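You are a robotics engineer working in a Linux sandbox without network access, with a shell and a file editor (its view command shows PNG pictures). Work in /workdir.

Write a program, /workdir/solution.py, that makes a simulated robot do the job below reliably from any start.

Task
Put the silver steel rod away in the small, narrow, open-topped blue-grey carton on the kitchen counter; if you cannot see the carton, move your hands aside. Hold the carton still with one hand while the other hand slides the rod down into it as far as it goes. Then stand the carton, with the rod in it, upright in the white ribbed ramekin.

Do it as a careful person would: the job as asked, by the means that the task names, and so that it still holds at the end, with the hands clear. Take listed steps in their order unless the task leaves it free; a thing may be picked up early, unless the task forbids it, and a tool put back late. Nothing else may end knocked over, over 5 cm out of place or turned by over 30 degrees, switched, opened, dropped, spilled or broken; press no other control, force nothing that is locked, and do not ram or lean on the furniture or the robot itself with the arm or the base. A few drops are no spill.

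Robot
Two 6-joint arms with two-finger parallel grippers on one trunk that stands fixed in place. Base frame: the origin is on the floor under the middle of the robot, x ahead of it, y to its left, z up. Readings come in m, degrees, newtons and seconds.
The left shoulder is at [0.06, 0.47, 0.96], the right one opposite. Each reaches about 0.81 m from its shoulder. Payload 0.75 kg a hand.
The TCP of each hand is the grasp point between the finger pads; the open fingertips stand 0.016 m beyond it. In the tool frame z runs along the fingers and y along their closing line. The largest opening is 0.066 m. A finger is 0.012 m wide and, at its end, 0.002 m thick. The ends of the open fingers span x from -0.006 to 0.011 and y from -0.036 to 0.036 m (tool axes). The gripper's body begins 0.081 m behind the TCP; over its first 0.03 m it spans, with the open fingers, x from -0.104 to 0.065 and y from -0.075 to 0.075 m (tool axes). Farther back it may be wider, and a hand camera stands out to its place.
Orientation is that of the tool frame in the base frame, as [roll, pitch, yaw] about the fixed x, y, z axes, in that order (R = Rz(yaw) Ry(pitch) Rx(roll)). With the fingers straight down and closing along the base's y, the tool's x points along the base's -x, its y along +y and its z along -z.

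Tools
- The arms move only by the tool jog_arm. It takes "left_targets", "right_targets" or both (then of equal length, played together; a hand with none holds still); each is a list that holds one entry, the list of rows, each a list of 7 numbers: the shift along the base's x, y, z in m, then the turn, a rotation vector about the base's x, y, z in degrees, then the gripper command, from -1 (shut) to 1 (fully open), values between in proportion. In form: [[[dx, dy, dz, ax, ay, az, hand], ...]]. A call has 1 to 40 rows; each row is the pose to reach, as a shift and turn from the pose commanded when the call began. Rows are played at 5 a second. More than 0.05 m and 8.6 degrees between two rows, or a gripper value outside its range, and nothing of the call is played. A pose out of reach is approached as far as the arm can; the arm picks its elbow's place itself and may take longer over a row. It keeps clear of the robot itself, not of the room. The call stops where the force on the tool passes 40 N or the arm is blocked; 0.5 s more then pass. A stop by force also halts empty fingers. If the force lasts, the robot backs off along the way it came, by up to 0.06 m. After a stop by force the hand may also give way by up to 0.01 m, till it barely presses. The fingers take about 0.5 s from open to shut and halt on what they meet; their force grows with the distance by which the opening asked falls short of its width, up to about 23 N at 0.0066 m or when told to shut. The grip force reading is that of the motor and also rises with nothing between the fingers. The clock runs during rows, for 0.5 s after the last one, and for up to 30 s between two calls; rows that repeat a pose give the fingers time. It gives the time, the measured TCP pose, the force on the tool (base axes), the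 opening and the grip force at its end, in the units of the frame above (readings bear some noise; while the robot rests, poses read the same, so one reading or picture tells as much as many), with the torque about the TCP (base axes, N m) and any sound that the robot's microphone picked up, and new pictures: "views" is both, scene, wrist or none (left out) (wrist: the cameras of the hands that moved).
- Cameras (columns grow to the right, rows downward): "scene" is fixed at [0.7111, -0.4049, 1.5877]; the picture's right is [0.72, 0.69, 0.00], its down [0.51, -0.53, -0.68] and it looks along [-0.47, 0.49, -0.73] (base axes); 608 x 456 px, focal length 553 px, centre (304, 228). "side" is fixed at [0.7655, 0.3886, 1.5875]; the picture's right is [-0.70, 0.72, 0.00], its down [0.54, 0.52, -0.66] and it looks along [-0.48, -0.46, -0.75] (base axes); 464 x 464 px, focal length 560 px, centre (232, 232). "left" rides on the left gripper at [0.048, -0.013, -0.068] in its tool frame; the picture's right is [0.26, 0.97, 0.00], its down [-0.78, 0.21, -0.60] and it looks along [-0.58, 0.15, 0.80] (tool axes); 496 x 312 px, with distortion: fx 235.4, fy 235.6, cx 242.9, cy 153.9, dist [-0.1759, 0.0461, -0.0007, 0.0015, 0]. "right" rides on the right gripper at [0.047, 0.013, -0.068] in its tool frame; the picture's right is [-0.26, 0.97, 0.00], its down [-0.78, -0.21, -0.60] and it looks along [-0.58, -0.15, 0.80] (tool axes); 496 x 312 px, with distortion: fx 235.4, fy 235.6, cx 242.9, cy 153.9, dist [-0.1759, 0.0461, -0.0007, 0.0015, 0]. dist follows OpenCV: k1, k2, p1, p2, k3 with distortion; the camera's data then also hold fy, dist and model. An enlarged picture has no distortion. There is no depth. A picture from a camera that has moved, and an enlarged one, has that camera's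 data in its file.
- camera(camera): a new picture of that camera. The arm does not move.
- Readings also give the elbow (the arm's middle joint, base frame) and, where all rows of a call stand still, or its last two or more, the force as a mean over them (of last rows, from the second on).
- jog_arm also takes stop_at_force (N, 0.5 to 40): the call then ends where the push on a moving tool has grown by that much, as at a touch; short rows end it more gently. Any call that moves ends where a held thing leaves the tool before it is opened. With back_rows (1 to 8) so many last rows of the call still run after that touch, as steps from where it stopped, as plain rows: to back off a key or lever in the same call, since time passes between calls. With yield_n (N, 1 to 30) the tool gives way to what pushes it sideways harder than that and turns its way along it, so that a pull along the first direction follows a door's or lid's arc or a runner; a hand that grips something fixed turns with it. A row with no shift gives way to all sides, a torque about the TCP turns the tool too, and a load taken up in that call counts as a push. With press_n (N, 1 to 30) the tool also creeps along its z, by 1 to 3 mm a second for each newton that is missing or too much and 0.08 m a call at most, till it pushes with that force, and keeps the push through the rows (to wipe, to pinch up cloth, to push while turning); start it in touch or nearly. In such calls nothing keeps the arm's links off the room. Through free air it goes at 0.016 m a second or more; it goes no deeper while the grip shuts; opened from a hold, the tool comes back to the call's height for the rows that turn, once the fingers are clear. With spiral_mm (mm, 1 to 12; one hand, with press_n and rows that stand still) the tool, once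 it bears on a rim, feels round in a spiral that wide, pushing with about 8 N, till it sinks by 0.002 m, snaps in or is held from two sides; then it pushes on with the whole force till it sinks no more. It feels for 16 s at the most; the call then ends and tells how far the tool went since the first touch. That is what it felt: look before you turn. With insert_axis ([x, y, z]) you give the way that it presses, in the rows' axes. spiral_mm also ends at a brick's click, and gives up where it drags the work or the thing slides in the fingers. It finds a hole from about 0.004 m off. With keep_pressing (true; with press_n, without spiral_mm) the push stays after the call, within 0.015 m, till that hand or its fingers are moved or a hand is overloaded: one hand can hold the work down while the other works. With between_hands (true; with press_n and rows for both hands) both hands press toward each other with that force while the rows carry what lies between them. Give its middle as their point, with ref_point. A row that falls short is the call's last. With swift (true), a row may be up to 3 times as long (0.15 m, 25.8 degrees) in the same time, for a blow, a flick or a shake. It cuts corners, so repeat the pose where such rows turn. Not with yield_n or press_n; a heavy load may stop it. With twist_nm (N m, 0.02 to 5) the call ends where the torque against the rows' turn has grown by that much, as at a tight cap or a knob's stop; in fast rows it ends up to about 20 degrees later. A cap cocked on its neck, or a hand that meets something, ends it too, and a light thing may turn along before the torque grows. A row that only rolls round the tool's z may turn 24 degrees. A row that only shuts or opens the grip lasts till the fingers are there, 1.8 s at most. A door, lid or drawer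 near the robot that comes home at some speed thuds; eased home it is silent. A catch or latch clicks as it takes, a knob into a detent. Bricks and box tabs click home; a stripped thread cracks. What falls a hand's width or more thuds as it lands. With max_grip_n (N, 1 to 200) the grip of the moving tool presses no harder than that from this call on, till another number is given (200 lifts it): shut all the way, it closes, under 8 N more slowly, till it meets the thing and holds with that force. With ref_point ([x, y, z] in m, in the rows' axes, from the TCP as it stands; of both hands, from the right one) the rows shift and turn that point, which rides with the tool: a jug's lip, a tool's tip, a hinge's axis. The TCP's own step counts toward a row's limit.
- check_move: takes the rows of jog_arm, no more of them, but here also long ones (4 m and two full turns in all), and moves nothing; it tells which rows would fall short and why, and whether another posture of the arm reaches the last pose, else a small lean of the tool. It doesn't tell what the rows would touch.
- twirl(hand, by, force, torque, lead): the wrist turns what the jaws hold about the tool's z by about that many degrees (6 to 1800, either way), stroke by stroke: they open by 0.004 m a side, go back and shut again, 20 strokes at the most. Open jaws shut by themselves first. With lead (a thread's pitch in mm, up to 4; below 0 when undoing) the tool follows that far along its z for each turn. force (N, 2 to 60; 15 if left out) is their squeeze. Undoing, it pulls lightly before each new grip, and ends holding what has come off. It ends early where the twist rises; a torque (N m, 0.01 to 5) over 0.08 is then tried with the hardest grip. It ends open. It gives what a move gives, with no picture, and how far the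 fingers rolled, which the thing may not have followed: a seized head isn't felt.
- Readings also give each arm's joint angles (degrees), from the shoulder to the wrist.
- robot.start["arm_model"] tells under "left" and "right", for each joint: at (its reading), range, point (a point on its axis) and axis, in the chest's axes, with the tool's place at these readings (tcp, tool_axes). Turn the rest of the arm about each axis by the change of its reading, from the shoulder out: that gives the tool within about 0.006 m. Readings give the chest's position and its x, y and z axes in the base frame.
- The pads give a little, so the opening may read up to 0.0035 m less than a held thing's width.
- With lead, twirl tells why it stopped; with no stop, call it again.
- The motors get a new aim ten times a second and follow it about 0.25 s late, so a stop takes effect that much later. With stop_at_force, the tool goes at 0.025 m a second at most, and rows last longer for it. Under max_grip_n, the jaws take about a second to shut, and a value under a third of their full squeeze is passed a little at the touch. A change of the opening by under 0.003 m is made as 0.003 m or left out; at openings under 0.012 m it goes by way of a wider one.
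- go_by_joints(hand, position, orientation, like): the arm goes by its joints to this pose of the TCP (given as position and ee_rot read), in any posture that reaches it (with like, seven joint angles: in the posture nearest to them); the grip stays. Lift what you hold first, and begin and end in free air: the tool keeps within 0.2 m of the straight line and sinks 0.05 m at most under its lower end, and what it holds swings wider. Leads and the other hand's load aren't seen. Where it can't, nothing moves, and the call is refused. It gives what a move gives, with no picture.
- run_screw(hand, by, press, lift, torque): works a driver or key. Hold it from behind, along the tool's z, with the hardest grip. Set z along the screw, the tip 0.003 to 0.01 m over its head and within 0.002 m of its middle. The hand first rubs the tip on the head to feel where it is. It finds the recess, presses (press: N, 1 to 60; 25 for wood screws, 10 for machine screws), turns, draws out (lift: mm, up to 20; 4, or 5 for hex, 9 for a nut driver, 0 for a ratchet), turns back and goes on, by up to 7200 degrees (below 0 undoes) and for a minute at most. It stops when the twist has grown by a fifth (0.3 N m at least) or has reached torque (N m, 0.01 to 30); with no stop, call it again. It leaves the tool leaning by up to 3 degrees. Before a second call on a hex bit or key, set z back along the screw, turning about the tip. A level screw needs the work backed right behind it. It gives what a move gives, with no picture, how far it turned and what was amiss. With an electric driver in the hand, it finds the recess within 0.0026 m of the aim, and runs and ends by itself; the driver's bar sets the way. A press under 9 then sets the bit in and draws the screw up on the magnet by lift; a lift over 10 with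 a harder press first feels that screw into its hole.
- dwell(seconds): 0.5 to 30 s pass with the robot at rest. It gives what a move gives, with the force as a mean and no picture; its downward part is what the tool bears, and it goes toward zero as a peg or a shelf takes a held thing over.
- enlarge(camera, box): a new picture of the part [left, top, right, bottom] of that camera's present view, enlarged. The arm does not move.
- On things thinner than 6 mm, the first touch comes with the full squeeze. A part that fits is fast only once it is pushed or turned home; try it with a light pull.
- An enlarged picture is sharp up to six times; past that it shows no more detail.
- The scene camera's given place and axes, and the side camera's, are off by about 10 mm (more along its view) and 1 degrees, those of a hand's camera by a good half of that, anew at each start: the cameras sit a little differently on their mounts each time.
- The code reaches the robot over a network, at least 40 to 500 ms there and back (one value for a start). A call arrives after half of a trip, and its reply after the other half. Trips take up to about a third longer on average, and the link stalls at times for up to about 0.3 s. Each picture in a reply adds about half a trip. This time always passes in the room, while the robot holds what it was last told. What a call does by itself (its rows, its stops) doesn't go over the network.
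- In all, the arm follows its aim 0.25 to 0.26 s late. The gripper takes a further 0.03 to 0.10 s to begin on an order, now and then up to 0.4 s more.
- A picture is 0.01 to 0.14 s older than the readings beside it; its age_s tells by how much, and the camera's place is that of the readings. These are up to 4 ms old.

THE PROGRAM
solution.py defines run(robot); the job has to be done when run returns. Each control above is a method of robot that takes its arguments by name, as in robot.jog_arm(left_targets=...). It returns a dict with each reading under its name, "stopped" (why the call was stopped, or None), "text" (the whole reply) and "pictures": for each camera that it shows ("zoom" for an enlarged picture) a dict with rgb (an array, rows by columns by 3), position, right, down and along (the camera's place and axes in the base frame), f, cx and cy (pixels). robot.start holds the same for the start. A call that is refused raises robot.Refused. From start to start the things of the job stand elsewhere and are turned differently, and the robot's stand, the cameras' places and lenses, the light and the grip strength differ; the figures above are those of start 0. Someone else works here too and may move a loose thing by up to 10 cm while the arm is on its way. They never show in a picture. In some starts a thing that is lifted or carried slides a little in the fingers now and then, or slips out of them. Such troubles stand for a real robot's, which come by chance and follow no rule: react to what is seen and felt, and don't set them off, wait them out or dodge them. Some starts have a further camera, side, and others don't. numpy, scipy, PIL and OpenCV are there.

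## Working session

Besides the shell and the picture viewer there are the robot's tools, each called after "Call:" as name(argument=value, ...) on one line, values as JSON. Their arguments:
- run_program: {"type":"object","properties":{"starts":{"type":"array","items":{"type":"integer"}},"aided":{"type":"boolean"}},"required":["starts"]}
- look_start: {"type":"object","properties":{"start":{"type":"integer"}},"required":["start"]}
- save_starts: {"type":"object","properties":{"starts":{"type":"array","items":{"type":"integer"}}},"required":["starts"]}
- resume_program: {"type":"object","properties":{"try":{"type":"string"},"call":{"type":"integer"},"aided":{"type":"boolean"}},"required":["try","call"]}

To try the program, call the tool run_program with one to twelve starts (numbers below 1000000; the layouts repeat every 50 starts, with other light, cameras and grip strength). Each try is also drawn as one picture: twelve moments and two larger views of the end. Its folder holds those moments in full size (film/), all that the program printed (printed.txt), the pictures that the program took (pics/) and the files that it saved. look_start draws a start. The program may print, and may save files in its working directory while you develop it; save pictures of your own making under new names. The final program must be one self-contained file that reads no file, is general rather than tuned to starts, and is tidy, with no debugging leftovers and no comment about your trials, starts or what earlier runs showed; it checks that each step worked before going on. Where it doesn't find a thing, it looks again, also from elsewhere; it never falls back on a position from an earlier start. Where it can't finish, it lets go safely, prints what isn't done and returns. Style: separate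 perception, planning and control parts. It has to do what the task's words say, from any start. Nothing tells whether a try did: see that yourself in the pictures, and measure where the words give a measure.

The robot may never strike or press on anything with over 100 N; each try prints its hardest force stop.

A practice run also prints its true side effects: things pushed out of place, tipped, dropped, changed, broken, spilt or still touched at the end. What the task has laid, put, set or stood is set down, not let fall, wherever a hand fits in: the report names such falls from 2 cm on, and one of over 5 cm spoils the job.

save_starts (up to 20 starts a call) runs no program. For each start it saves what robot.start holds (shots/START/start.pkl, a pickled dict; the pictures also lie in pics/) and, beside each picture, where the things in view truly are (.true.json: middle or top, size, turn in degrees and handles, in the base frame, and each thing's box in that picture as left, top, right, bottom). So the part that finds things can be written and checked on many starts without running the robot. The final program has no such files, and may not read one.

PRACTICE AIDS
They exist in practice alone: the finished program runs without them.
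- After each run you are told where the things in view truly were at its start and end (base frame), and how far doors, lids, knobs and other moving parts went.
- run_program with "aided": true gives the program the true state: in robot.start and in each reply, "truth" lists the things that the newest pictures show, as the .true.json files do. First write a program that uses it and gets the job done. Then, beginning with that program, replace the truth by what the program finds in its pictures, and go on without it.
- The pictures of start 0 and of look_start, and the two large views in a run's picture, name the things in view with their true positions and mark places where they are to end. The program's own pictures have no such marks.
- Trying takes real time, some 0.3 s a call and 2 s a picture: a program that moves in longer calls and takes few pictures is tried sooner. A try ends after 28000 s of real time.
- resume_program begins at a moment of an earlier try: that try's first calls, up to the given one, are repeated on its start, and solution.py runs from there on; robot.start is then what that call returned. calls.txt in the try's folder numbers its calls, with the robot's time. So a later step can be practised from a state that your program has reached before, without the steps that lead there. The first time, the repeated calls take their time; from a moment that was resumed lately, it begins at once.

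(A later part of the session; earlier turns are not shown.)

```bash
cd /workdir; cat src/p2b_things.py
```

```text
# ======================================================================================
# Perception: the three things
# ======================================================================================

# An outline tells what a thing should look like from an eye point, in the thing's own frame.
# Each row is a point, a direction and three weights: for a line in that direction, for blueness,
# and for a picture that does not change along that direction.

def marks(points, direction, line=0.0, blue=0.0, even=0.0):
    points = np.reshape(points, (-1, 3))
    return np.column_stack([points, np.broadcast_to(direction, points.shape),
                            np.broadcast_to([line, blue, even], (len(points), 3))])


def spaced(start, end, spacing=0.005):
    count = max(2, round(np.linalg.norm(end - start) / spacing))
    return start + np.outer((np.arange(count) + 0.5) / count, end - start)


def carton_outline(eye, _):
    half, middle = CARTON_SIZE / 2, CARTON_SIZE[2] / 2 * UP
    faces = {(axis, sign): sign * (eye - middle)[axis] > half[axis] for axis in range(3) for sign in (-1, 1)}
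    rows = []
    for axis, first, second in product(range(3), (-1, 1), (-1, 1)):
        a, b = (axis + 1) % 3, (axis + 2) % 3
        along, out = np.eye(3)[axis], first * np.eye(3)[a] + second * np.eye(3)[b]
        edge = spaced(middle + (out - along) * half, middle + (out + along) * half)
        shown = int(faces[a, first]) + int(faces[b, second])
        if shown == 1:
            aside = unit(np.cross(along, eye - edge[0]))
            aside *= 0.0012 * np.sign(aside @ out)
            rows += [marks(edge, along, line=1), marks(edge - aside, along, blue=1), marks(edge + aside, along, blue=-1)]
        elif shown == 2:
            rows.append(marks(edge, along, line=0.4))
    for axis, sign in product(range(2), (-1, 1)):
        along, out = np.eye(3)[1 - axis], sign * np.eye(3)[axis]
        if faces[axis, sign]:
            foot = spaced((out - 0.9 * along) * half, (out + 0.9 * along) * half)
            rows += [marks(foot + height * UP, along, line=1) for height in CARTON_STRIPE]
        if faces[2, 1]:
            lip = spaced((out - along) * (half - CARTON_LIP), (out + along) * (half - CARTON_LIP))
            rows.append(marks(lip + 2 * middle, along, line=0.6))
    return np.vstack(rows)


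def rod_outline(eye, up):
    aside = unit(np.cross(UP, eye))

    def around(*degrees):
        return np.outer(np.sin(np.radians(degrees)), aside) + np.outer(np.cos(np.radians(degrees)), np.cross(aside, UP))

    def sky(normal):
        """Steel looks bluish where it mirrors the ceiling, and not where it mirrors the counter."""
        toward = unit(eye - ROD_LENGTH / 2 * UP)
        return np.clip(3 * (2 * (toward @ normal) * normal - toward) @ up, -1, 1)

    heights = spaced(0 * UP, ROD_LENGTH * UP, 0.003)
    radii = np.interp(heights[:, 2], *ROD_PROFILE)[:, None]
    blue = np.mean([sky(out) for out in around(-20, 0, 20)])
    rows = [marks(heights + radii * out, UP, line=0.5, blue=0.35 * blue, even=1) for out in around(-30, 30)]
    for side in (-aside, aside):
        rows += [marks(heights + 0.95 * radii * side, UP, line=1, blue=0.15 * max(blue, 0)),
                 marks(heights + (radii + 0.0015) * side, UP, line=-0.6, blue=-0.5 * max(blue, 0), even=-1)]
    for end, out, radius in ((0, -1, ROD_PROFILE[1][0]), (ROD_LENGTH, 1, ROD_PROFILE[1][-1])):
        front = radius * around(-50, -23, 0, 23, 50) + end * UP
        for step in (0.002, 0.005, 0.008):
            rows += [marks(front + out * step * UP, UP, line=-0.7, blue=-0.3 * max(blue, 0)),
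                     marks(front - out * step * UP, UP, line=0.7, blue=0.3 * max(blue, 0))]
        facing = out * unit(eye - end * UP)[2]
        rim = around(*range(-60, 300 if facing > 0 else 61, 20))
        weight = radius / ROD_RADIUS * (1 + 2 * max(facing, 0))
        rows.append(marks(radius * rim + end * UP, np.cross(UP, rim), line=weight))
        if facing > 0.4:
            rows += [marks(0.55 * radius * rim + end * UP, np.cross(UP, rim), line=-0.5 * weight, even=0.5 * weight),
                     marks((radius + 0.002) * rim + end * UP, np.cross(UP, rim), even=-0.5 * weight)]
    return np.vstack(rows)


def rod_head_outline(eye, up):
    """The part of the rod that sticks out of the carton."""
    outline = rod_outline(eye, up)
    return outline[outline[:, 2] < ROD_LENGTH - CARTON_DEPTH - 0.003]


def ramekin_outline(eye, _):
    angles = np.radians(np.arange(0, 360, 6))
    out = np.column_stack([np.cos(angles), np.sin(angles), 0 * angles])
    along = np.cross(UP, out)
    near = out @ eye > RAMEKIN_RADIUS
    rim = (RAMEKIN_HEIGHT - 0.001) * UP
    rows = [marks((RAMEKIN_RADIUS * out + rim)[~near], along[~near], line=1),
            marks(RAMEKIN_MOUTH * out + rim, along, line=1),
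            marks((RAMEKIN_FOOT * out + 0.002 * UP)[near], along[near], line=1),
            marks((RAMEKIN_RADIUS - 0.002) * out[~near] + rim, UP, blue=1),
            marks((RAMEKIN_RADIUS + 0.003) * out[~near] + rim, UP, blue=-1)]
    return np.vstack(rows)


def evidence(view, outline, poses, softness):
    """How well each pose of an outline fits a view; `softness` is a blur in metres."""
    points = np.einsum("pij,nj->pni", poses[:, :3, :3], outline[:, :3]) + poses[:, None, :3, 3]
    pixels = view.project(points)
    ahead = view.project(points[0] + 1e-3 * outline[:, 3:6] @ poses[0, :3, :3].T) - pixels[0]
    angles = 2 * np.arctan2(ahead[:, 1], ahead[:, 0])
    line, blue, even = outline[:, 6:].T
    weights = np.column_stack([(line + even) * np.cos(angles), (line + even) * np.sin(angles), blue, -even])
    features = view.features(softness * view.scale(points[0].mean(0)))
    return np.einsum("pnc,nc->p", sample(features, pixels), weights)


@dataclass
class Fit:
    pose: np.ndarray
    quality: float  # share of the visible outline that the pictures confirm
    seen: float  # how many whole outlines the views show together

    @property
    def merit(self):
        return self.quality * self.seen / (self.seen + 0.3)


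def fit(thing, views, guess, spread, axes=np.eye(3), reluctance=0.0, finest=0.0004):
    """The best pose near a guess.

    `spread` is the guess's doubt, as shifts and turns along the axes. With `reluctance`, each such
    doubt of change has to be earned by so much more evidence.
    """
    random, spread = np.random.default_rng(0), np.array(spread, float)
    reach = np.array([1, 1, 1, *[thing.middle[2]] * 3])
    softness = max((spread * reach).max(), 2 * finest)
    pivot, change = frame(place(guess, thing.middle), axes), np.zeros(6)
    local = np.linalg.solve(pivot, guess)
    while True:
        changes = change + random.normal(size=(150, 6)) * np.minimum(spread, softness / reach)
        changes[0] = change
        poses = pivot @ twist(changes) @ local
        scores, seen, weight = 0, 0, 0
        for view in views:
            whole = thing.outline(np.linalg.solve(poses[0], view.pose)[:3, 3], poses[0, 2, :3])
            shown = whole[view.sees(place(poses[0], whole[:, :3]))]
            if len(shown) > len(whole) / 10:
                scores = scores + evidence(view, shown, poses, max(softness / 2, finest))
                seen += len(shown) / len(whole)
                weight += shown[:, 6:8].clip(0).sum()
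        if not seen:
            return Fit(guess, 0.0, 0.0)
        ranks = np.argsort(scores / weight * seen - reluctance * np.abs(changes / (spread + 1e-9)).sum(1))
        if softness < finest:
            return Fit(poses[ranks[-1]], scores[ranks[-1]] / weight, seen)
        change, softness = changes[ranks[-5:]].mean(0), 0.72 * softness


SEARCH_STEP = 2 * MAP_STEP
SEARCH_POINTS = MAP_POINTS[20:640:2, 180:1160:2]
KERNEL_Y, KERNEL_X = np.meshgrid(*[SEARCH_STEP * np.arange(-45, 46)] * 2)
KERNEL_RADIUS = np.hypot(KERNEL_X, KERNEL_Y)


def top_view(views, front, height):
    """The features on a level plane above the counter, averaged over the views that show it."""
    points = SEARCH_POINTS + np.float32(height * UP)
    total, count = 0, 0.5
    for view in views:
        seen = (view.sees(points) & (points[..., 0] > front + 0.012))[..., None]
        total = total + seen * features_of(sample(view.rgb, view.project(points)), view.tint)
        count = count + seen
    return np.float32(total / count)


def mean_over(image, region):
    return cv2.filter2D(image, -1, np.float32(region / region.sum()))


def peaks(response, count):
    highest = cv2.dilate(response, np.ones((21, 21), np.uint8))
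    cells = np.argwhere((response == highest) & (response > 0.01))
    return [tuple(cell) for cell in cells[np.argsort(-response[tuple(cells.T)])[:count]]]


def carton_sightings(views, front):
    blue = top_view(views, front, 0.02)[..., 2].clip(0)
    around = mean_over(blue, (KERNEL_RADIUS > 0.04) & (KERNEL_RADIUS < 0.07))
    response = mean_over(blue, KERNEL_RADIUS < 0.012) - 2 * around
    return [resting_cartons(SEARCH_POINTS[cell]) for cell in peaks(response, 3)]


def resting_cartons(point):
    """Poses of the carton at a point of the counter: upright, and lying on either side."""
    point = np.array([*point[:2], COUNTER_Z])
    poses = [standing(point, yaw) for yaw in range(0, 180, 45)]
    for side, yaw in product((0, 1), range(0, 360, 45)):
        lying = frame(axes=turn(1, np.pi / 2) @ turn(2, side * np.pi / 2)) @ frame(-CARTON.middle)
        poses.append(standing(point + CARTON_SIZE[side] / 2 * UP, yaw) @ lying)
    return poses


def propped_cartons(point):
    """Poses of the carton at a slant over a point of the counter, as when it leans on something."""
    return [standing([*point[:2], COUNTER_Z + 0.04], yaw) @ frame(axes=turn(1, tilt) @ turn(2, roll)) @ frame(-CARTON.middle)
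            for yaw, tilt, roll in product(range(0, 360, 45), np.radians([20, 55, 90]), (0, np.pi / 2))]


def rod_sightings(views, front):
    top = top_view(views, front, ROD_RADIUS)
    headings, responses = np.radians(np.arange(0, 180, 5)), []
    for heading in headings:
        along = np.abs(KERNEL_X * np.cos(heading) + KERNEL_Y * np.sin(heading))
        aside = np.abs(KERNEL_Y * np.cos(heading) - KERNEL_X * np.sin(heading))
        lines = top @ np.float32([-np.cos(2 * heading), np.sin(2 * heading), 0, 0])
        lines = lines + top[..., 2].clip(0, 0.3)
        body = mean_over(lines, (along < ROD_LENGTH / 2) & (aside < ROD_RADIUS))
        beyond = mean_over(lines, (along > 0.065) & (along < 0.09) & (aside < ROD_RADIUS))
        beside = mean_over(lines, (along < ROD_LENGTH / 2) & (aside > 0.009) & (aside < 0.02))
        responses.append(body - beyond.clip(0) - beside.clip(0))
    best = headings[np.argmax(responses, 0)]
    return [[lying_rod(SEARCH_POINTS[cell], best[cell] + flip) for flip in (0, np.pi)]
            for cell in peaks(np.max(responses, 0), 4)]


def lying_rod(middle, heading):
    axes = turn(2, heading) @ turn(1, np.pi / 2)
    return frame([*middle[:2], COUNTER_Z + ROD_RADIUS] - ROD_LENGTH / 2 * axes[:, 2], axes)


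def ramekin_sightings(views, front):
    top = top_view(views, front, RAMEKIN_HEIGHT)
    ring = np.abs(KERNEL_RADIUS - (RAMEKIN_RADIUS + RAMEKIN_MOUTH) / 2) < 0.004
    angle = 2 * np.arctan2(KERNEL_Y, KERNEL_X)
    response = sum(cv2.filter2D(top[..., k], -1, np.float32(ring * wave / ring.sum()))
                   for k, wave in enumerate((np.cos(angle), -np.sin(angle))))
    return [[standing(SEARCH_POINTS[cell], 0)] for cell in peaks(response, 3)]


@dataclass(frozen=True, eq=False)
class Thing:
    name: str
    outline: callable
    sightings: callable  # for each place where it may be, some poses to try
    body: np.ndarray
    middle: np.ndarray
    least_merit: float  # of a fit that counts as the thing

    @property
    def sure_merit(self):
        """With a fit that is better than this, there is no need to look for another."""
        return 1.35 * self.least_merit


CARTON = Thing("carton", carton_outline, carton_sightings, CARTON_BODY, CARTON_SIZE[2] / 2 * UP, 0.25)
ROD = Thing("rod", rod_outline, rod_sightings, ROD_BODY, ROD_LENGTH / 2 * UP, 0.29)
ROD_HEAD = replace(ROD, outline=rod_head_outline, least_merit=0.21)
RAMEKIN = Thing("ramekin", ramekin_outline, ramekin_sightings, RAMEKIN_BODY, RAMEKIN_HEIGHT / 2 * UP, 0.2)


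def sharpest(views, point, count=4):
    """The views that show a point best."""
    shown = [view for view in views if view.sees(point + 0.015 * UP)]
    return sorted(shown, key=lambda view: -view.scale(point))[:count]


def on_counter(thing, shift, turning=0.15):
    """The doubt in the pose of a thing that rests on the counter."""
    return [shift, shift, 0, 0, 0, 0 if thing is RAMEKIN else turning]


def rough_doubt(thing):
    """The doubt in the poses that a sighting suggests."""
    return on_counter(thing, 0.016, 0.4) if thing is CARTON else on_counter(thing, 0.005, 0.05)


CLEAR_LEAD = 0.03  # in merit, by which a new fit has to beat what was known before
IN_FINGERS = np.array([0.006, 0.0015, 0.004, 0.015, 0.07, 0.015])  # along the tool's axes: a thing slides and swings
PROPPED = [0.016, 0.016, 0.012, 0.3, 0.3, 0.4]
IN_CARTON = [0.0015, 0.0015, 0.001, 0.025, 0.025, 0]  # along the carton's axes


def pinched(tool, pose):
    """Where a thing ends up once the fingers have centred and squared it."""
    local = np.linalg.solve(tool, pose)
    across = max(local[:3, 0], local[:3, 1], key=lambda axis: abs(axis[1]))
    square = Rotation.from_rotvec(np.cross(across * np.sign(across[1]), Y)).as_matrix()
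    local = frame(PAD, square) @ frame(-PAD) @ local
    local[1, 3] = 0
    return tool @ local


def swung(tool, pose):
    """Poses of a held thing after it has swung about the pads."""
    pads = tool @ frame(PAD)
    return [pads @ frame(axes=turn(1, angle)) @ np.linalg.solve(pads, pose) for angle in np.arange(-5, 6) * 0.15]


def lies(carton):
    return tilt_of(carton) > 80 and carton[2, 3] < COUNTER_Z + 0.022


def rods_in(carton):
    """The ways in which the rod may rest in the carton. It may have slid out a way if that lies."""
    if lies(carton):
        heading = np.radians(heading_of(-carton[:3, 2]))
        return [lying_rod(place(carton, (CARTON_SIZE[2] + ROD_LENGTH / 2 - depth) * UP), heading + slant)
                for depth, slant in product(np.linspace(0.014, CARTON_DEPTH, 6), (0, -0.15, 0.15))]
    poses = []
    for foot, mouth, side in product((0, -0.008, 0.008), (0, -0.007, 0.007), (-0.002, 0.002)):
        tip = np.array([foot, -side, CARTON_FLOOR])
        down = unit(tip - [mouth, side, CARTON_SIZE[2]])
        across = unit(np.cross(Y, down))
        poses.append(carton @ frame(tip - ROD_LENGTH * down, np.column_stack([across, np.cross(down, across), down])))
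    return poses


def reversed_rod(pose):
    return pose @ frame(ROD_LENGTH * UP, turn(0, np.pi))


def best_fit(thing, views, guesses, *doubt):
    return max((fit(thing, views, guess, *doubt) for guess in guesses), key=lambda found: found.merit)


def fit_at_rest(thing, views, pose, shift, lead=CLEAR_LEAD):
    """A resting thing near a pose, or in another way there that looks much like it and fits better by `lead`."""
    found = fit(thing, views, pose, on_counter(thing, shift))
    if thing is RAMEKIN:
        return found
    rivals = [reversed_rod(found.pose)] if thing is ROD else resting_cartons(place(found.pose, CARTON.middle))
    rival = best_fit(thing, views, rivals, rough_doubt(thing))
    return rival if rival.merit > found.merit + lead else found


def fit_in_carton(views, carton):
    doubt = [on_counter(ROD, 0.004, 0.06)] if lies(carton) else [IN_CARTON, carton[:3, :3], 0.004]
    return best_fit(ROD_HEAD, views, rods_in(carton), *doubt)


def fit_in_fingers(thing, views, tool, pose):
    """A held thing near its known pose or, if that is not convincing, after a larger slide or swing."""
    near = fit(thing, views, pose, IN_FINGERS, tool[:3, :3], 0.015)
    if near.merit > thing.sure_merit:
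        return near
    far = best_fit(thing, views, swung(tool, pose), 2 * IN_FINGERS, tool[:3, :3], 0.015)
    return far if far.merit > 1.25 * near.merit else near


# ======================================================================================
# Perception: the rest of the counter
# ======================================================================================

def sort_pixels(view):
    """The pixels that show the counter's speckled stone, and those that show something dark or blue."""
    grey = blur(brightness(view.rgb), 0.8)
    speckle = np.abs(grey - blur(grey, 1.6))
    busy = cv2.medianBlur(np.uint8(np.minimum(4000 * speckle, 255)), 7) > 32
    grey, blue = blur(grey, 1.5), blur(blueness(view.rgb), 1.5) - view.tint
    stone = cv2.morphologyEx(np.uint8(busy & (blue < 0.08) & (grey > np.log(45))), cv2.MORPH_OPEN, np.ones((9, 9)))
    usual = np.median(grey[stone > 0]) if stone.any() else 0
    return np.dstack([stone, (grey < usual - 0.7) | ((blue > 0.25) & (grey < usual))])


def map_counter(views):
    """The x of the counter's front edge, and the feet of whatever stands tall on the counter."""
    grid = MAP_POINTS[:620:10, 150:1150:10]
    points = grid[:, :, None] + np.outer([0, 0.05, 0.06, 0.07, 0.08, 0.09], UP)
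    votes, count = 0, 0
    for view in views:
        seen = view.sees(points)[..., None]
        votes = votes + seen * sample(sort_pixels(view), view.project(points)).astype(int)
        count = count + seen
    bare = votes[:, :, 0, 0] >= 0.5 * count[:, :, 0, 0]
    foreign = (votes[:, :, 1:, 1] > np.maximum(1, 0.6 * count[:, :, 1:, 0])).any(2)
    front = grid[np.argmax(bare[:, 40:80].mean(1) > 0.6), 0, 0]
    return front, grid[foreign & ~bare & (grid[..., 0] > front + 0.03)]
```

```bash
cd /workdir; cat src/p2a_calib.py; cat dev/devlog.py dev/lg.sh dev/drop.py
```

```text
# ======================================================================================
# Perception: pictures and self-calibration
# ======================================================================================

class View:
    """A picture and its camera, whose frame has x to the right, y down and z along the view."""

    def __init__(self, picture, name, arms):
        self.name = name
        self.arms = arms  # each arm's joint readings and opening at that moment
        self.rgb = picture["rgb"]
        self.focal = np.array([picture["f"], picture.get("fy", picture["f"])])
        self.centre = np.array([picture["cx"], picture["cy"]]) - 0.5
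        self.distortion = np.array(picture.get("dist", np.zeros(5)), float)
        axes = np.column_stack([picture["right"], picture["down"], picture["along"]])
        self.told = frame(picture["position"], Rotation.from_matrix(axes).as_matrix())
        self.pose = self.told
        self.hidden_by = joined()  # body of whatever may stand in the way
        self.tint = 0.0  # blueness of the counter as this camera renders it
        self._features = {}

    def hide(self, body):
        self.hidden_by = body
        self.__dict__.pop("_range", None)

    def behind(self, body):
        """The same view with something more standing in the way."""
        view = copy(self)
        view.hide(joined(self.hidden_by, body + [0, 0, 0, 0.0015]))
        return view

    def local(self, points):
        return (points - self.pose[:3, 3]) @ self.pose[:3, :3]

    def project(self, points):
        local = self.local(points)
        depth = np.maximum(local[..., 2], 1e-3)
        x, y = local[..., 0] / depth, local[..., 1] / depth
        if self.distortion.any():
            k1, k2, p1, p2, _ = self.distortion
            r2 = np.minimum(x * x + y * y, 4)
            radial = 1 + k1 * r2 + k2 * r2 * r2
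            x, y = (x * radial + 2 * p1 * x * y + p2 * (r2 + 2 * x * x),
                    y * radial + 2 * p2 * x * y + p1 * (r2 + 2 * y * y))
        return np.stack([x, y], -1) * self.focal + self.centre

    def rays(self, pixels):
        """Unit directions, in the camera's frame, through the pixels."""
        matrix = np.array([[self.focal[0], 0, self.centre[0]], [0, self.focal[1], self.centre[1]], [0, 0, 1]])
        flat = cv2.undistortPoints(np.asarray(pixels, float).reshape(-1, 1, 2), matrix, self.distortion)[:, 0]
        return unit(np.column_stack([flat, np.ones(len(flat))]))

    def inside(self, pixels, margin=1):
        size = np.array(self.rgb.shape[1::-1])
        return ((pixels >= margin) & (pixels <= size - 1 - margin)).all(-1)

    @cached_property
    def _range(self):
        """For every fourth pixel, how far the view is free."""
        rows, cols = self.rgb.shape[:2]
        pixels = np.stack(np.meshgrid(np.arange(0, cols + 3, 4), np.arange(0, rows + 3, 4)), -1)
        centres = self.local(self.hidden_by[:, :3])
        along = self.rays(pixels) @ centres.T
        hit = ((centres ** 2).sum(1) - along ** 2 < self.hidden_by[:, 3] ** 2) & (along > 0)
        return np.where(hit, along, 9).min(1, initial=9).reshape(pixels.shape[:2])

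    def sees(self, points):
        pixels, local = self.project(points), self.local(points)
        inside = self.inside(pixels, 2) & (local[..., 2] > 0.01)
        cells = np.rint(np.where(inside[..., None], pixels, 0) / 4).astype(int)
        return inside & (np.linalg.norm(local, axis=-1) < self._range[cells[..., 1], cells[..., 0]])

    def scale(self, point):
        """Pixels per metre at a point."""
        return self.focal[0] / np.linalg.norm(self.local(point))

    def features(self, softness):
        """The picture's features, blurred by about so many pixels."""
        level = max(0, round(2 * np.log2(softness / 0.7)))
        if 0 not in self._features:
            self._features[0] = features_of(self.rgb, self.tint)
        if level not in self._features:
            self._features[level] = blur(self._features[0], 0.7 * 2 ** (level / 2))
        return self._features[level]


def on_plane(camera, rays, height=COUNTER_Z):
    """Where rays of a camera meet a level plane."""
    directions = rays @ camera[:3, :3].T
    return camera[:3, 3] + directions * ((height - camera[2, 3]) / directions[:, 2])[:, None]


def sample(image, pixels):
    """Interpolated values of an image at an array of pixel positions."""
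    flat = pixels.reshape(-1, pixels.shape[-2], 2).astype(np.float32)
    values = [cv2.remap(image, part, None, cv2.INTER_LINEAR, borderMode=cv2.BORDER_REPLICATE)
              for part in np.array_split(flat, len(flat) // 30000 + 1)]
    return np.concatenate(values).reshape(pixels.shape[:-1] + image.shape[2:])


def blur(image, sigma):
    return cv2.GaussianBlur(image, (0, 0), sigma)


def brightness(rgb):
    return np.log(cv2.cvtColor(rgb, cv2.COLOR_RGB2GRAY).astype(np.float32) + 10)


def blueness(rgb):
    smooth = blur(rgb.astype(np.float32), 0.8) + 10
    return np.log(smooth[..., 2] / smooth[..., 0])


def features_of(rgb, tint):
    """Per pixel: the direction of lines, as cosine and sine of twice its angle, blueness and busyness."""
    grey = 16 * np.sqrt(blur(rgb.astype(np.float32), 0.8).mean(2) + 4)
    across, down = cv2.Scharr(grey, -1, 1, 0) / 32, cv2.Scharr(grey, -1, 0, 1) / 32
    energy = across ** 2 + down ** 2
    norm = energy + 0.5 * blur(energy, 3) + 1.5
    blue = np.clip((blueness(rgb) - tint) / 0.3, -0.3, 1)
    return np.dstack([(down ** 2 - across ** 2) / norm, -2 * across * down / norm, blue, energy / norm])


MAP_STEP = 0.001
MAP_POINTS = np.stack(np.meshgrid(np.arange(0.2, 0.95, MAP_STEP), np.arange(-0.65, 0.6, MAP_STEP),
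                                  [COUNTER_Z], indexing="ij"), -1)[:, :, 0].astype(np.float32)


def grain_map(view):
    """The counter's grain as seen from straight above, and where the view shows any."""
    pixels = cv2.resize(np.float32(view.project(MAP_POINTS[2::5, 2::5])), None, fx=5, fy=5)
    top = sample(brightness(view.rgb), pixels)
    seen = view.inside(pixels) & (top > np.log(50))
    grain = blur(top, 1.2) - blur(top, 4)
    return seen * grain / (np.sqrt(blur(grain * grain, 6)) + 0.01), seen


def match_grain(view, reference, search, half=14):
    """Pairs of counter points: where the view puts a patch of grain and where the reference has it."""
    grain, seen = grain_map(view)
    usable = cv2.erode(seen.astype(np.uint8), np.ones((2 * half + 1,) * 2, np.uint8)) & reference[1]
    wide = half + search
    cells = np.argwhere(usable[wide:-wide:20, wide:-wide:20]) * 20 + wide
    distance = np.linalg.norm(MAP_POINTS[tuple(cells.T)] - view.pose[:3, 3], axis=1)
    pairs = []
    for i, j in cells[np.argsort(distance)[:250]]:
        fit = cv2.matchTemplate(reference[0][i - wide:i + wide + 1, j - wide:j + wide + 1],
                                grain[i - half:i + half + 1, j - half:j + half + 1], cv2.TM_CCOEFF_NORMED)
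        _, best, _, (col, row) = cv2.minMaxLoc(fit)
        if best > 0.4 and 0 < row < 2 * search and 0 < col < 2 * search:
            fine = [0.5 * (a - b) / (a - 2 * best + b - 1e-9)
                    for a, b in (fit[[row - 1, row + 1], col], fit[row, [col - 1, col + 1]])]
            shift = MAP_STEP * np.array([row + fine[0] - search, col + fine[1] - search, 0])
            pairs.append([MAP_POINTS[i, j], MAP_POINTS[i, j] + shift])
    return np.array(pairs).reshape(-1, 2, 3)


def register(view, reference):
    """Rays of the view and the points of the reference that they show, or None."""
    for search, tolerance in ((55, 2.5), (8, 1.2), (4, 1.0)):
        pairs = match_grain(view, reference, search)
        if len(pairs) < 8:
            return None
        _, agree = cv2.findHomography(*(pairs[:, k, :2] / MAP_STEP for k in (0, 1)), cv2.RANSAC,
                                      tolerance, maxIters=5000)
        pairs = pairs[agree[:, 0] > 0]
        if len(pairs) < 8:
            return None
        rays, points = unit(view.local(pairs[:, 0])), pairs[:, 1]

        def misfit(step):
            miss = on_plane(view.pose @ twist(step), rays) - points
            return np.r_[miss[:, :2].ravel() / MAP_STEP, 20 * step[:3], 5 * step[3:]]

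        view.pose = view.pose @ twist(least_squares(misfit, np.zeros(6), loss="soft_l1").x)
    if len(pairs) < 30:
        return None
    some = np.linspace(0, len(rays) - 1, min(len(rays), 50)).astype(int)
    return rays[some], points[some]


class Calibration:
    """The errors of the scene camera's pose and of each arm's joint zeros and camera mount."""

    SCENE_SPREAD = [0.010] * 3 + [0.012] * 3
    ARM_SPREAD = [0.015, 0.01, 0.01, 0.05, 0.05, 0.05] + [0.006] * 6
    SPREAD = np.array(SCENE_SPREAD + 2 * ARM_SPREAD)
    FIRST = {"left": 6, "right": 18}
    RAY_NOISE = 0.004

    def __init__(self):
        self.errors = np.zeros(len(self.SPREAD))
        self.matches = []
        self.tints = {}

    def joint_errors(self, hand):
        return self.errors[self.FIRST[hand]:][:6]

    def camera_pose(self, view):
        if view.name not in HANDS:
            return view.told @ twist(self.errors[:6])
        joints = view.arms[view.name][0]
        mount = np.linalg.solve(forward(view.name, joints), view.told)
        mount = mount @ twist(self.errors[self.FIRST[view.name] + 6:][:6])
        return forward(view.name, joints + self.joint_errors(view.name)) @ mount

    def apply(self, view):
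        """Give a view its true pose, its tint and the arms that stand in its way."""
        view.pose, view.tint = self.camera_pose(view), self.tints.get(view.name, 0.0)
        bodies = {hand: arm_body(hand, joints + self.joint_errors(hand), opening)
                  for hand, (joints, opening) in view.arms.items()}
        view.hide(joined(*(body[:FINGER_BALLS] if hand == view.name else body for hand, body in bodies.items())))
        return view

    def learn(self, scene, views):
        """Match hand views to a scene view and fit all errors to every match so far."""
        reference = grain_map(scene)
        for view in views:
            match = register(view, reference)
            if match is not None:
                self.matches.append((view, match[0], unit(scene.local(match[1]))))

        def misfit(errors):
            self.errors = errors
            scene_pose, misses = self.camera_pose(scene), [errors / self.SPREAD]
            for view, rays, scene_rays in self.matches:
                seen = place(np.linalg.inv(self.camera_pose(view)), on_plane(scene_pose, scene_rays))
                misses.append((unit(seen) - rays).ravel() / self.RAY_NOISE)
            return np.concatenate(misses)

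        self.errors = least_squares(misfit, self.errors, x_scale=self.SPREAD).x
        counter, blues = MAP_POINTS[200:500:10, 350:950:10], {}
        for view in map(self.apply, [scene, *views]):
            blues.setdefault(view.name, []).extend(sample(blueness(view.rgb), view.project(counter))[view.sees(counter)])
        self.tints = {name: float(np.median(values)) for name, values in blues.items() if values}
        for view in [scene, *views]:
            self.apply(view)

    def matched(self, hand):
        return sum(view.name == hand for view, _, _ in self.matches)




# ---- development logging (not part of the final program) ----
import pickle as _pk, time as _tm, traceback as _tb, builtins as _bi, sys as _sys
_LOG = {'views': [], 'fits': [], 'worlds': []}
_RIG = []; _W = []
def dbg(*a):
    with open('dbg.txt', 'a') as f:
        _bi.print('%6.1f' % (_RIG[0].reply['time_s'] if _RIG else 0), *a, file=f)
def print(*a):
    dbg('PRINT', *a); _bi.print('%.0f s:' % _RIG[0].reply['time_s'], *a)
np.set_printoptions(suppress=True, precision=4, linewidth=200)
_init = Rig.__init__
def _i(self, robot): _init(self, robot); _RIG.append(self)
Rig.__init__ = _i
_call = Rig.call
_N = [0]; _TRUTH = {}
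_NAMES = {'eyelet setter': 'rod', 'open eyelet setter carton': 'carton', 'ramekin': 'ramekin'}
def _c(self, tool, **a):
    r = _call(self, tool, **a); _N[0] += 1
    self.last = r
    if tool in ('camera', 'enlarge'):
        for t in r.get('truth') or []:
            if t['name'] in _NAMES and 'centre' in t: _TRUTH[_NAMES[t['name']]] = t
    if r.get('stopped'): dbg('STOPPED', r['text'][:400].replace('\n', ' | '))
    for l in r.get('text', '').split('\n'):
        if 'sound' in l.lower() or 'heard' in l.lower(): dbg('SOUND', l)
    return r
Rig.call = _c
_cal = Rig.calibrated
def _cb(self, picture, camera):
    v = _cal(self, picture, camera)
    if picture is not self.robot.start['pictures']['scene']:
        v.call = _N[0]; v.index = len(_LOG['views']); v.truth = self.last.get('truth')
        _LOG['views'].append({k: x for k, x in v.__dict__.items() if not k.startswith('_')} | {'rgb': cv2.imencode('.png', v.rgb)[1]})
    return v
_apply = Calibration.apply
def _ap(self, v):
    _apply(self, v)
    if hasattr(v, 'index'): _LOG['views'][v.index].update(pose=v.pose, tint=v.tint, hidden_by=v.hidden_by)
    return v
Calibration.apply = _ap
def _rss():
    import resource; return 'rss %d' % (resource.getrusage(resource.RUSAGE_SELF).ru_maxrss // 1024)
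Rig.calibrated = _cb
_follow = Arm.follow
def _f(self, path, pace):
    try: _follow(self, path, pace)
    finally:
        s, r = difference(forward(self.hand, path[-1]), self.pose)
        dbg('  #%d' % _N[0], self.hand, 'at', self.pose[:3, 3], 'miss', (s * 1000).round(1), np.degrees(r).round(1), 'F', self.rig.reply[self.hand + '_ft_force'], 'w', self.width, 'q', np.degrees(self.joints).round())
Arm.follow = _f
_fit = fit
def best_fit(thing, views, guesses, spread, axes=np.eye(3), *a):
    r, g = max(((_fit(thing, views, g, spread, axes, *a), g) for g in guesses), key=lambda x: x[0].merit)
    return _logfit(r, thing, views, g, spread, axes)
def fit(thing, views, pose, spread, axes=np.eye(3), *a, **k):
    return _logfit(_fit(thing, views, pose, spread, axes, *a, **k), thing, views, pose, spread, axes)
def _logfit(r, thing, views, pose, spread, axes):
    m0, m1 = place(pose, thing.middle), place(r.pose, thing.middle)
    who = [f.name for f in _tb.extract_stack() if f.name in ('shift_of', 'slip_in', 'examine', 'search', 'rod_in_carton', 'take')][-1:]
    t = _TRUTH.get(thing.name)
    dbg('    fit', *who, thing.name, [v.index for v in views], 'q %.2f seen %.2f m %.2f' % (r.quality, r.seen, r.merit), 'mid', m1, 'z', r.pose[:3, 2].round(3), 'yaw %.0f' % heading_of(r.pose[:3, 0]),
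        'd', (1000 * (m1 - m0) @ axes).round(1), np.degrees(difference(pose, r.pose)[1] @ axes).round(1), *(['TRUE', (1000 * (m1 - t['centre'])).round(), t.get('yaw'), t.get('tilt')] if t else []))
    _LOG['fits'].append(dict(who=who, thing=thing.name, views=[v.index for v in views], hidden=[v.hidden_by for v in views], guess=pose, pose=r.pose, spread=spread, axes=axes, quality=r.quality, seen=r.seen, call=_N[0], truth=t))
    return r
def _trace(cls, name):
    f = getattr(cls, name)
    def g(self, *a, **k):
        d = lambda x: ('%s %s p%.0f w%.0f c%.1f' % (x.hand, x.thing.name, np.degrees(np.arcsin(np.clip(-x.offset[2, 2], -1, 1))), x.width * 1000, x.cost) if isinstance(x, Grasp) else getattr(x, 'hand', None) or getattr(x, 'name', ''))
        a2 = [x.grasp if isinstance(x, Carry) else x for x in a]
        dbg('>', name, '#%d' % _N[0], getattr(self, 'hand', ''), *map(d, a2))
        r = f(self, *a, **k)
        if name in ('feel_down', 'close'): dbg('<', name, r, self.width)
        return r
    setattr(cls, name, g)
for _n in ('take', 'let_go', 'carry', 'insert', 'line_up', 'pack', 'deliver', 'move', 'reseat', 'put_back', 'put_down', 'withdraw', 'tour', 'glance', 'find'): _trace(Worker, _n)
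for _n in ('feel_down', 'close'): _trace(Arm, _n)
_plan_next = plan_next
def plan_next(world):
    _LOG['worlds'].append((world.front, world.clutter, {t.name: p for t, p in world.poses.items()}))
    dbg(_rss(), 'front', world.front, 'clutter', np.unique(world.clutter[:, :2], axis=0).round(2).tolist())
    return _plan_next(world)
_run = run
def run(robot):
    t = _tm.process_time()
    try: _run(robot)
    finally:
        _LOG['errors'] = _RIG[0].calibration.errors if _RIG else None
        _LOG['truth'] = robot.start.get('truth')
        _pk.dump(_LOG, open('log.pkl', 'wb')); dbg('cpu', _tm.process_time() - t, 'calls', _N[0], 'pictures', len(_LOG['views']), _rss())
#!/bin/bash
# usage: lg.sh run from_time to_time [grep -v pattern]
awk -v a=$2 -v b=$3 '$1>=a && $1<=b' /workdir/runs/$1/dbg.txt | grep -v "fit search" | grep -Ev "${4:-ZZZZ}" | sed -E 's/  +/ /g; s/\[ /[/g; s/ \]/]/g; s/ F \[[^]]*\]//; s/ q \[[^]]*\]//' | cut -c1-${W:-185}

# ---- practice only: let the carton go once on its way to the ramekin ----
_DROP = {'armed': False, 'done': False}
_carry = Worker.carry
def _cy(self, arm, goals, target=None):
    _DROP['armed'], _DROP['n'] = bool(target) and not _DROP['done'], 0
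    try: return _carry(self, arm, goals, target)
    finally: _DROP['armed'] = False
Worker.carry = _cy
_slide = Arm.slide
def _sl(self, pose, pace=GENTLE):
    if _DROP['armed']:
        _DROP['n'] += 1
        if _DROP['n'] == 2:
            rnd = np.random.default_rng(int(abs(self.pose[0, 3]) * 1e7))
            short = rnd.choice(DROP_AT)
            _slide(self, blend(self.pose, pose, max(0, 1 - short / np.linalg.norm(pose[:3, 3] - self.pose[:3, 3]))), pace)
            _DROP['armed'], _DROP['done'] = False, True
            w = self.width
            self.open(w + 0.006); self.rig.call('dwell', seconds=1); self.close(20)
            raise Mishap('FORCED DROP %.3f short of the goal' % short)
    return _slide(self, pose, pace)
Arm.slide = _sl
```

```bash
cd /workdir; W=170 dev/lg.sh 021_start63 300 600 "fit |  #" | head -80; echo; echo =====69; W=170 dev/lg.sh 021_start69 240 480 "fit |  #" | head -80
```

```text
 311.6 < feel_down 0.0011461868650426456 0.0099
 311.6 > let_go #150 left
 328.1 > carry #157 right ramekin
 341.0 SOUND heard: thud
 342.6 > close #168 right 
 344.7 < close None 0.0
 344.7 PRINT Trouble: FORCED DROP 0.050 short of the goal.
 344.7 > withdraw #169 
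 344.7 > let_go #169 left
 344.7 > let_go #169 right
 358.1 > find #174 ramekin carton rod
 358.1 > glance #177 
 383.7 rss 260 front 0.3 clutter [[0.69, -0.42], [0.69, -0.39], [0.72, -0.45], [0.72, -0.42], [0.75, -0.42], [0.75, -0.39]]
 383.7 > reseat #188 left rod p-45 w11 c5.4
 383.7 > take #188 left rod p-45 w11 c5.4
 406.1 > close #198 left 
 407.7 < close None 0.0099
 415.7 > let_go #204 left
 428.2 > withdraw #209 
 428.2 > let_go #209 left
 428.2 > let_go #209 right
 428.2 > find #209 ramekin carton rod
 428.2 rss 285 front 0.3 clutter [[0.69, -0.42], [0.69, -0.39], [0.72, -0.45], [0.72, -0.42], [0.75, -0.42], [0.75, -0.39]]
 428.2 > reseat #218 left rod p-45 w11 c1.6
 428.2 > take #218 left rod p-45 w11 c1.6
 454.4 > close #228 left 
 455.9 < close None 0.0095
 461.6 > let_go #233 left
 474.2 > withdraw #238 
 474.2 > let_go #238 left
 474.2 > let_go #238 right
 474.2 > find #238 ramekin carton rod
 474.2 rss 285 front 0.3 clutter [[0.69, -0.42], [0.69, -0.39], [0.72, -0.45], [0.72, -0.42], [0.75, -0.42], [0.75, -0.39]]
 474.2 > reseat #244 left rod p-45 w11 c1.5
 474.2 > take #244 left rod p-45 w11 c1.5
 498.1 > close #256 left 
 499.5 < close None 0.0099
 504.7 > let_go #261 left
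 517.8 > withdraw #266 
 517.8 > let_go #266 left
 517.8 > let_go #266 right
 517.8 > find #266 ramekin carton rod
 517.8 rss 285 front 0.3 clutter [[0.69, -0.42], [0.69, -0.39], [0.72, -0.45], [0.72, -0.42], [0.75, -0.42], [0.75, -0.39]]
 517.8 > reseat #272 right rod p-45 w11 c6.1
 517.8 > take #272 right rod p-45 w11 c6.1
 539.6 > close #282 right 
 541.0 < close None 0.0099
 549.5 > let_go #288 right
 563.1 > withdraw #293 
 563.1 > let_go #293 left
 563.1 > let_go #293 right
 563.1 > find #293 ramekin carton rod
 563.1 rss 285 front 0.3 clutter [[0.69, -0.42], [0.69, -0.39], [0.72, -0.45], [0.72, -0.42], [0.75, -0.42], [0.75, -0.39]]
 563.1 PRINT Trouble: the things lie where the hands cannot work with them.
 563.1 > withdraw #299 
 563.1 > let_go #299 left
 563.1 > let_go #299 right
 563.1 > find #299 ramekin carton rod
 563.1 > glance #302 
 594.0 rss 286 front 0.3 clutter [[0.69, -0.42], [0.69, -0.39], [0.72, -0.45], [0.72, -0.42], [0.75, -0.42], [0.75, -0.39]]
 594.0 PRINT Trouble: the things lie where the hands cannot work with them.
 594.0 > withdraw #313 
 594.0 > let_go #313 left
 594.0 > let_go #313 right
 594.0 > find #313 ramekin carton rod
 594.0 > glance #316 

=====69
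 242.5 > carry #112 right ramekin
 261.3 > close #124 right 
 263.3 < close None 0.0
 263.3 PRINT Trouble: FORCED DROP 0.028 short of the goal.
 263.3 > withdraw #125 
 263.3 > let_go #125 left
 263.3 > let_go #125 right
 277.7 > find #130 ramekin carton rod
 277.7 > glance #136 
 306.8 rss 264 front 0.31 clutter [[0.48, -0.48], [0.48, -0.45], [0.51, -0.45], [0.69, -0.42], [0.69, -0.39], [0.72, -0.45], [0.72, -0.42]]
 306.8 > move #147 right carton p20 w22 c7.4 
 306.8 > take #147 right carton p20 w22 c7.4
 352.4 > close #157 right 
 354.0 < close None 0.021
 354.0 > carry #160 right 
 373.1 > feel_down #170 right 
 392.7 < feel_down -0.0012286202233844322 0.0209
 392.7 > let_go #179 right
 406.8 > withdraw #184 
 406.8 > let_go #184 left
 406.8 > let_go #184 right
 406.8 > find #184 ramekin carton rod
 406.8 rss 267 front 0.31 clutter [[0.48, -0.48], [0.48, -0.45], [0.51, -0.45], [0.69, -0.42], [0.69, -0.39], [0.72, -0.45], [0.72, -0.42]]
 406.8 > move #195 left carton p25 w22 c0.0 
 406.8 > take #195 left carton p25 w22 c0.0
 439.4 > close #205 left 
 441.7 < close None 0.0209
 441.7 > carry #208 left 
 446.6 > feel_down #214 left 
 455.7 < feel_down 0.001155886319600289 0.0209
 455.7 > let_go #219 left
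 468.1 > withdraw #224 
 468.1 > let_go #224 left
 468.1 > let_go #224 right
 468.1 > find #224 ramekin carton rod
 468.1 rss 279 front 0.31 clutter [[0.48, -0.48], [0.48, -0.45], [0.51, -0.45], [0.69, -0.42], [0.69, -0.39], [0.72, -0.45], [0.72, -0.42]]
 468.1 PRINT Trouble: the things lie where the hands cannot work with them.
 468.1 > withdraw #235 
 468.1 > let_go #235 left
 468.1 > let_go #235 right
 468.1 > find #235 ramekin carton rod
 468.1 > glance #238 
```

```bash
cd /workdir; ls runs/021_start63 runs/021_start63/film; ls runs | head -100 | tr '\n' ' '
```

```text
runs/021_start63:
calls.txt
dbg.txt
film
film.png
log.pkl
pics
printed.txt
solution.py

runs/021_start63/film:
00_0s.png
01_83s.png
02_173s.png
03_312s.png
04_474s.png
05_521s.png
06_566s.png
07_630s.png
08_693s.png
09_726s.png
10_757s.png
11_788s.png
003_start0 004_start0 004_start4 004_start7 005_start0 005_start7 006_start24 006_start36 007_start0 007_start1 007_start2 007_start3 007_start5 007_start8 008_start0 009_start0 009_start3 010_start10 010_start11 010_start12 010_start13 010_start14 010_start15 010_start16 010_start17 010_start4 010_start6 010_start7 010_start9 011_start15 012_start2 012_start24 013_start0 013_start1 013_start3 013_start4 013_start5 013_start6 014_start10 014_start11 014_start12 014_start5 014_start6 014_start7 014_start8 014_start9 015_start10 015_start12 015_start13 015_start14 015_start15 015_start16 015_start17 015_start18 016_start14 016_start15 016_start19 016_start20 016_start21 016_start22 016_start23 016_start25 017_start22 017_start26 017_start27 017_start28 017_start29 017_start30 017_start31 017_start32 018_start24 018_start33 018_start34 018_start35 018_start36 018_start37 018_start38 018_start39 019_start35 019_start50 019_start51 019_start52 019_start53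 019_start54 019_start55 019_start56 020_start57 020_start58 020_start59 020_start60 020_start61 020_start62 020_start63 020_start64 021_start58 021_start63 021_start64 021_start65 021_start66 021_start67 
```

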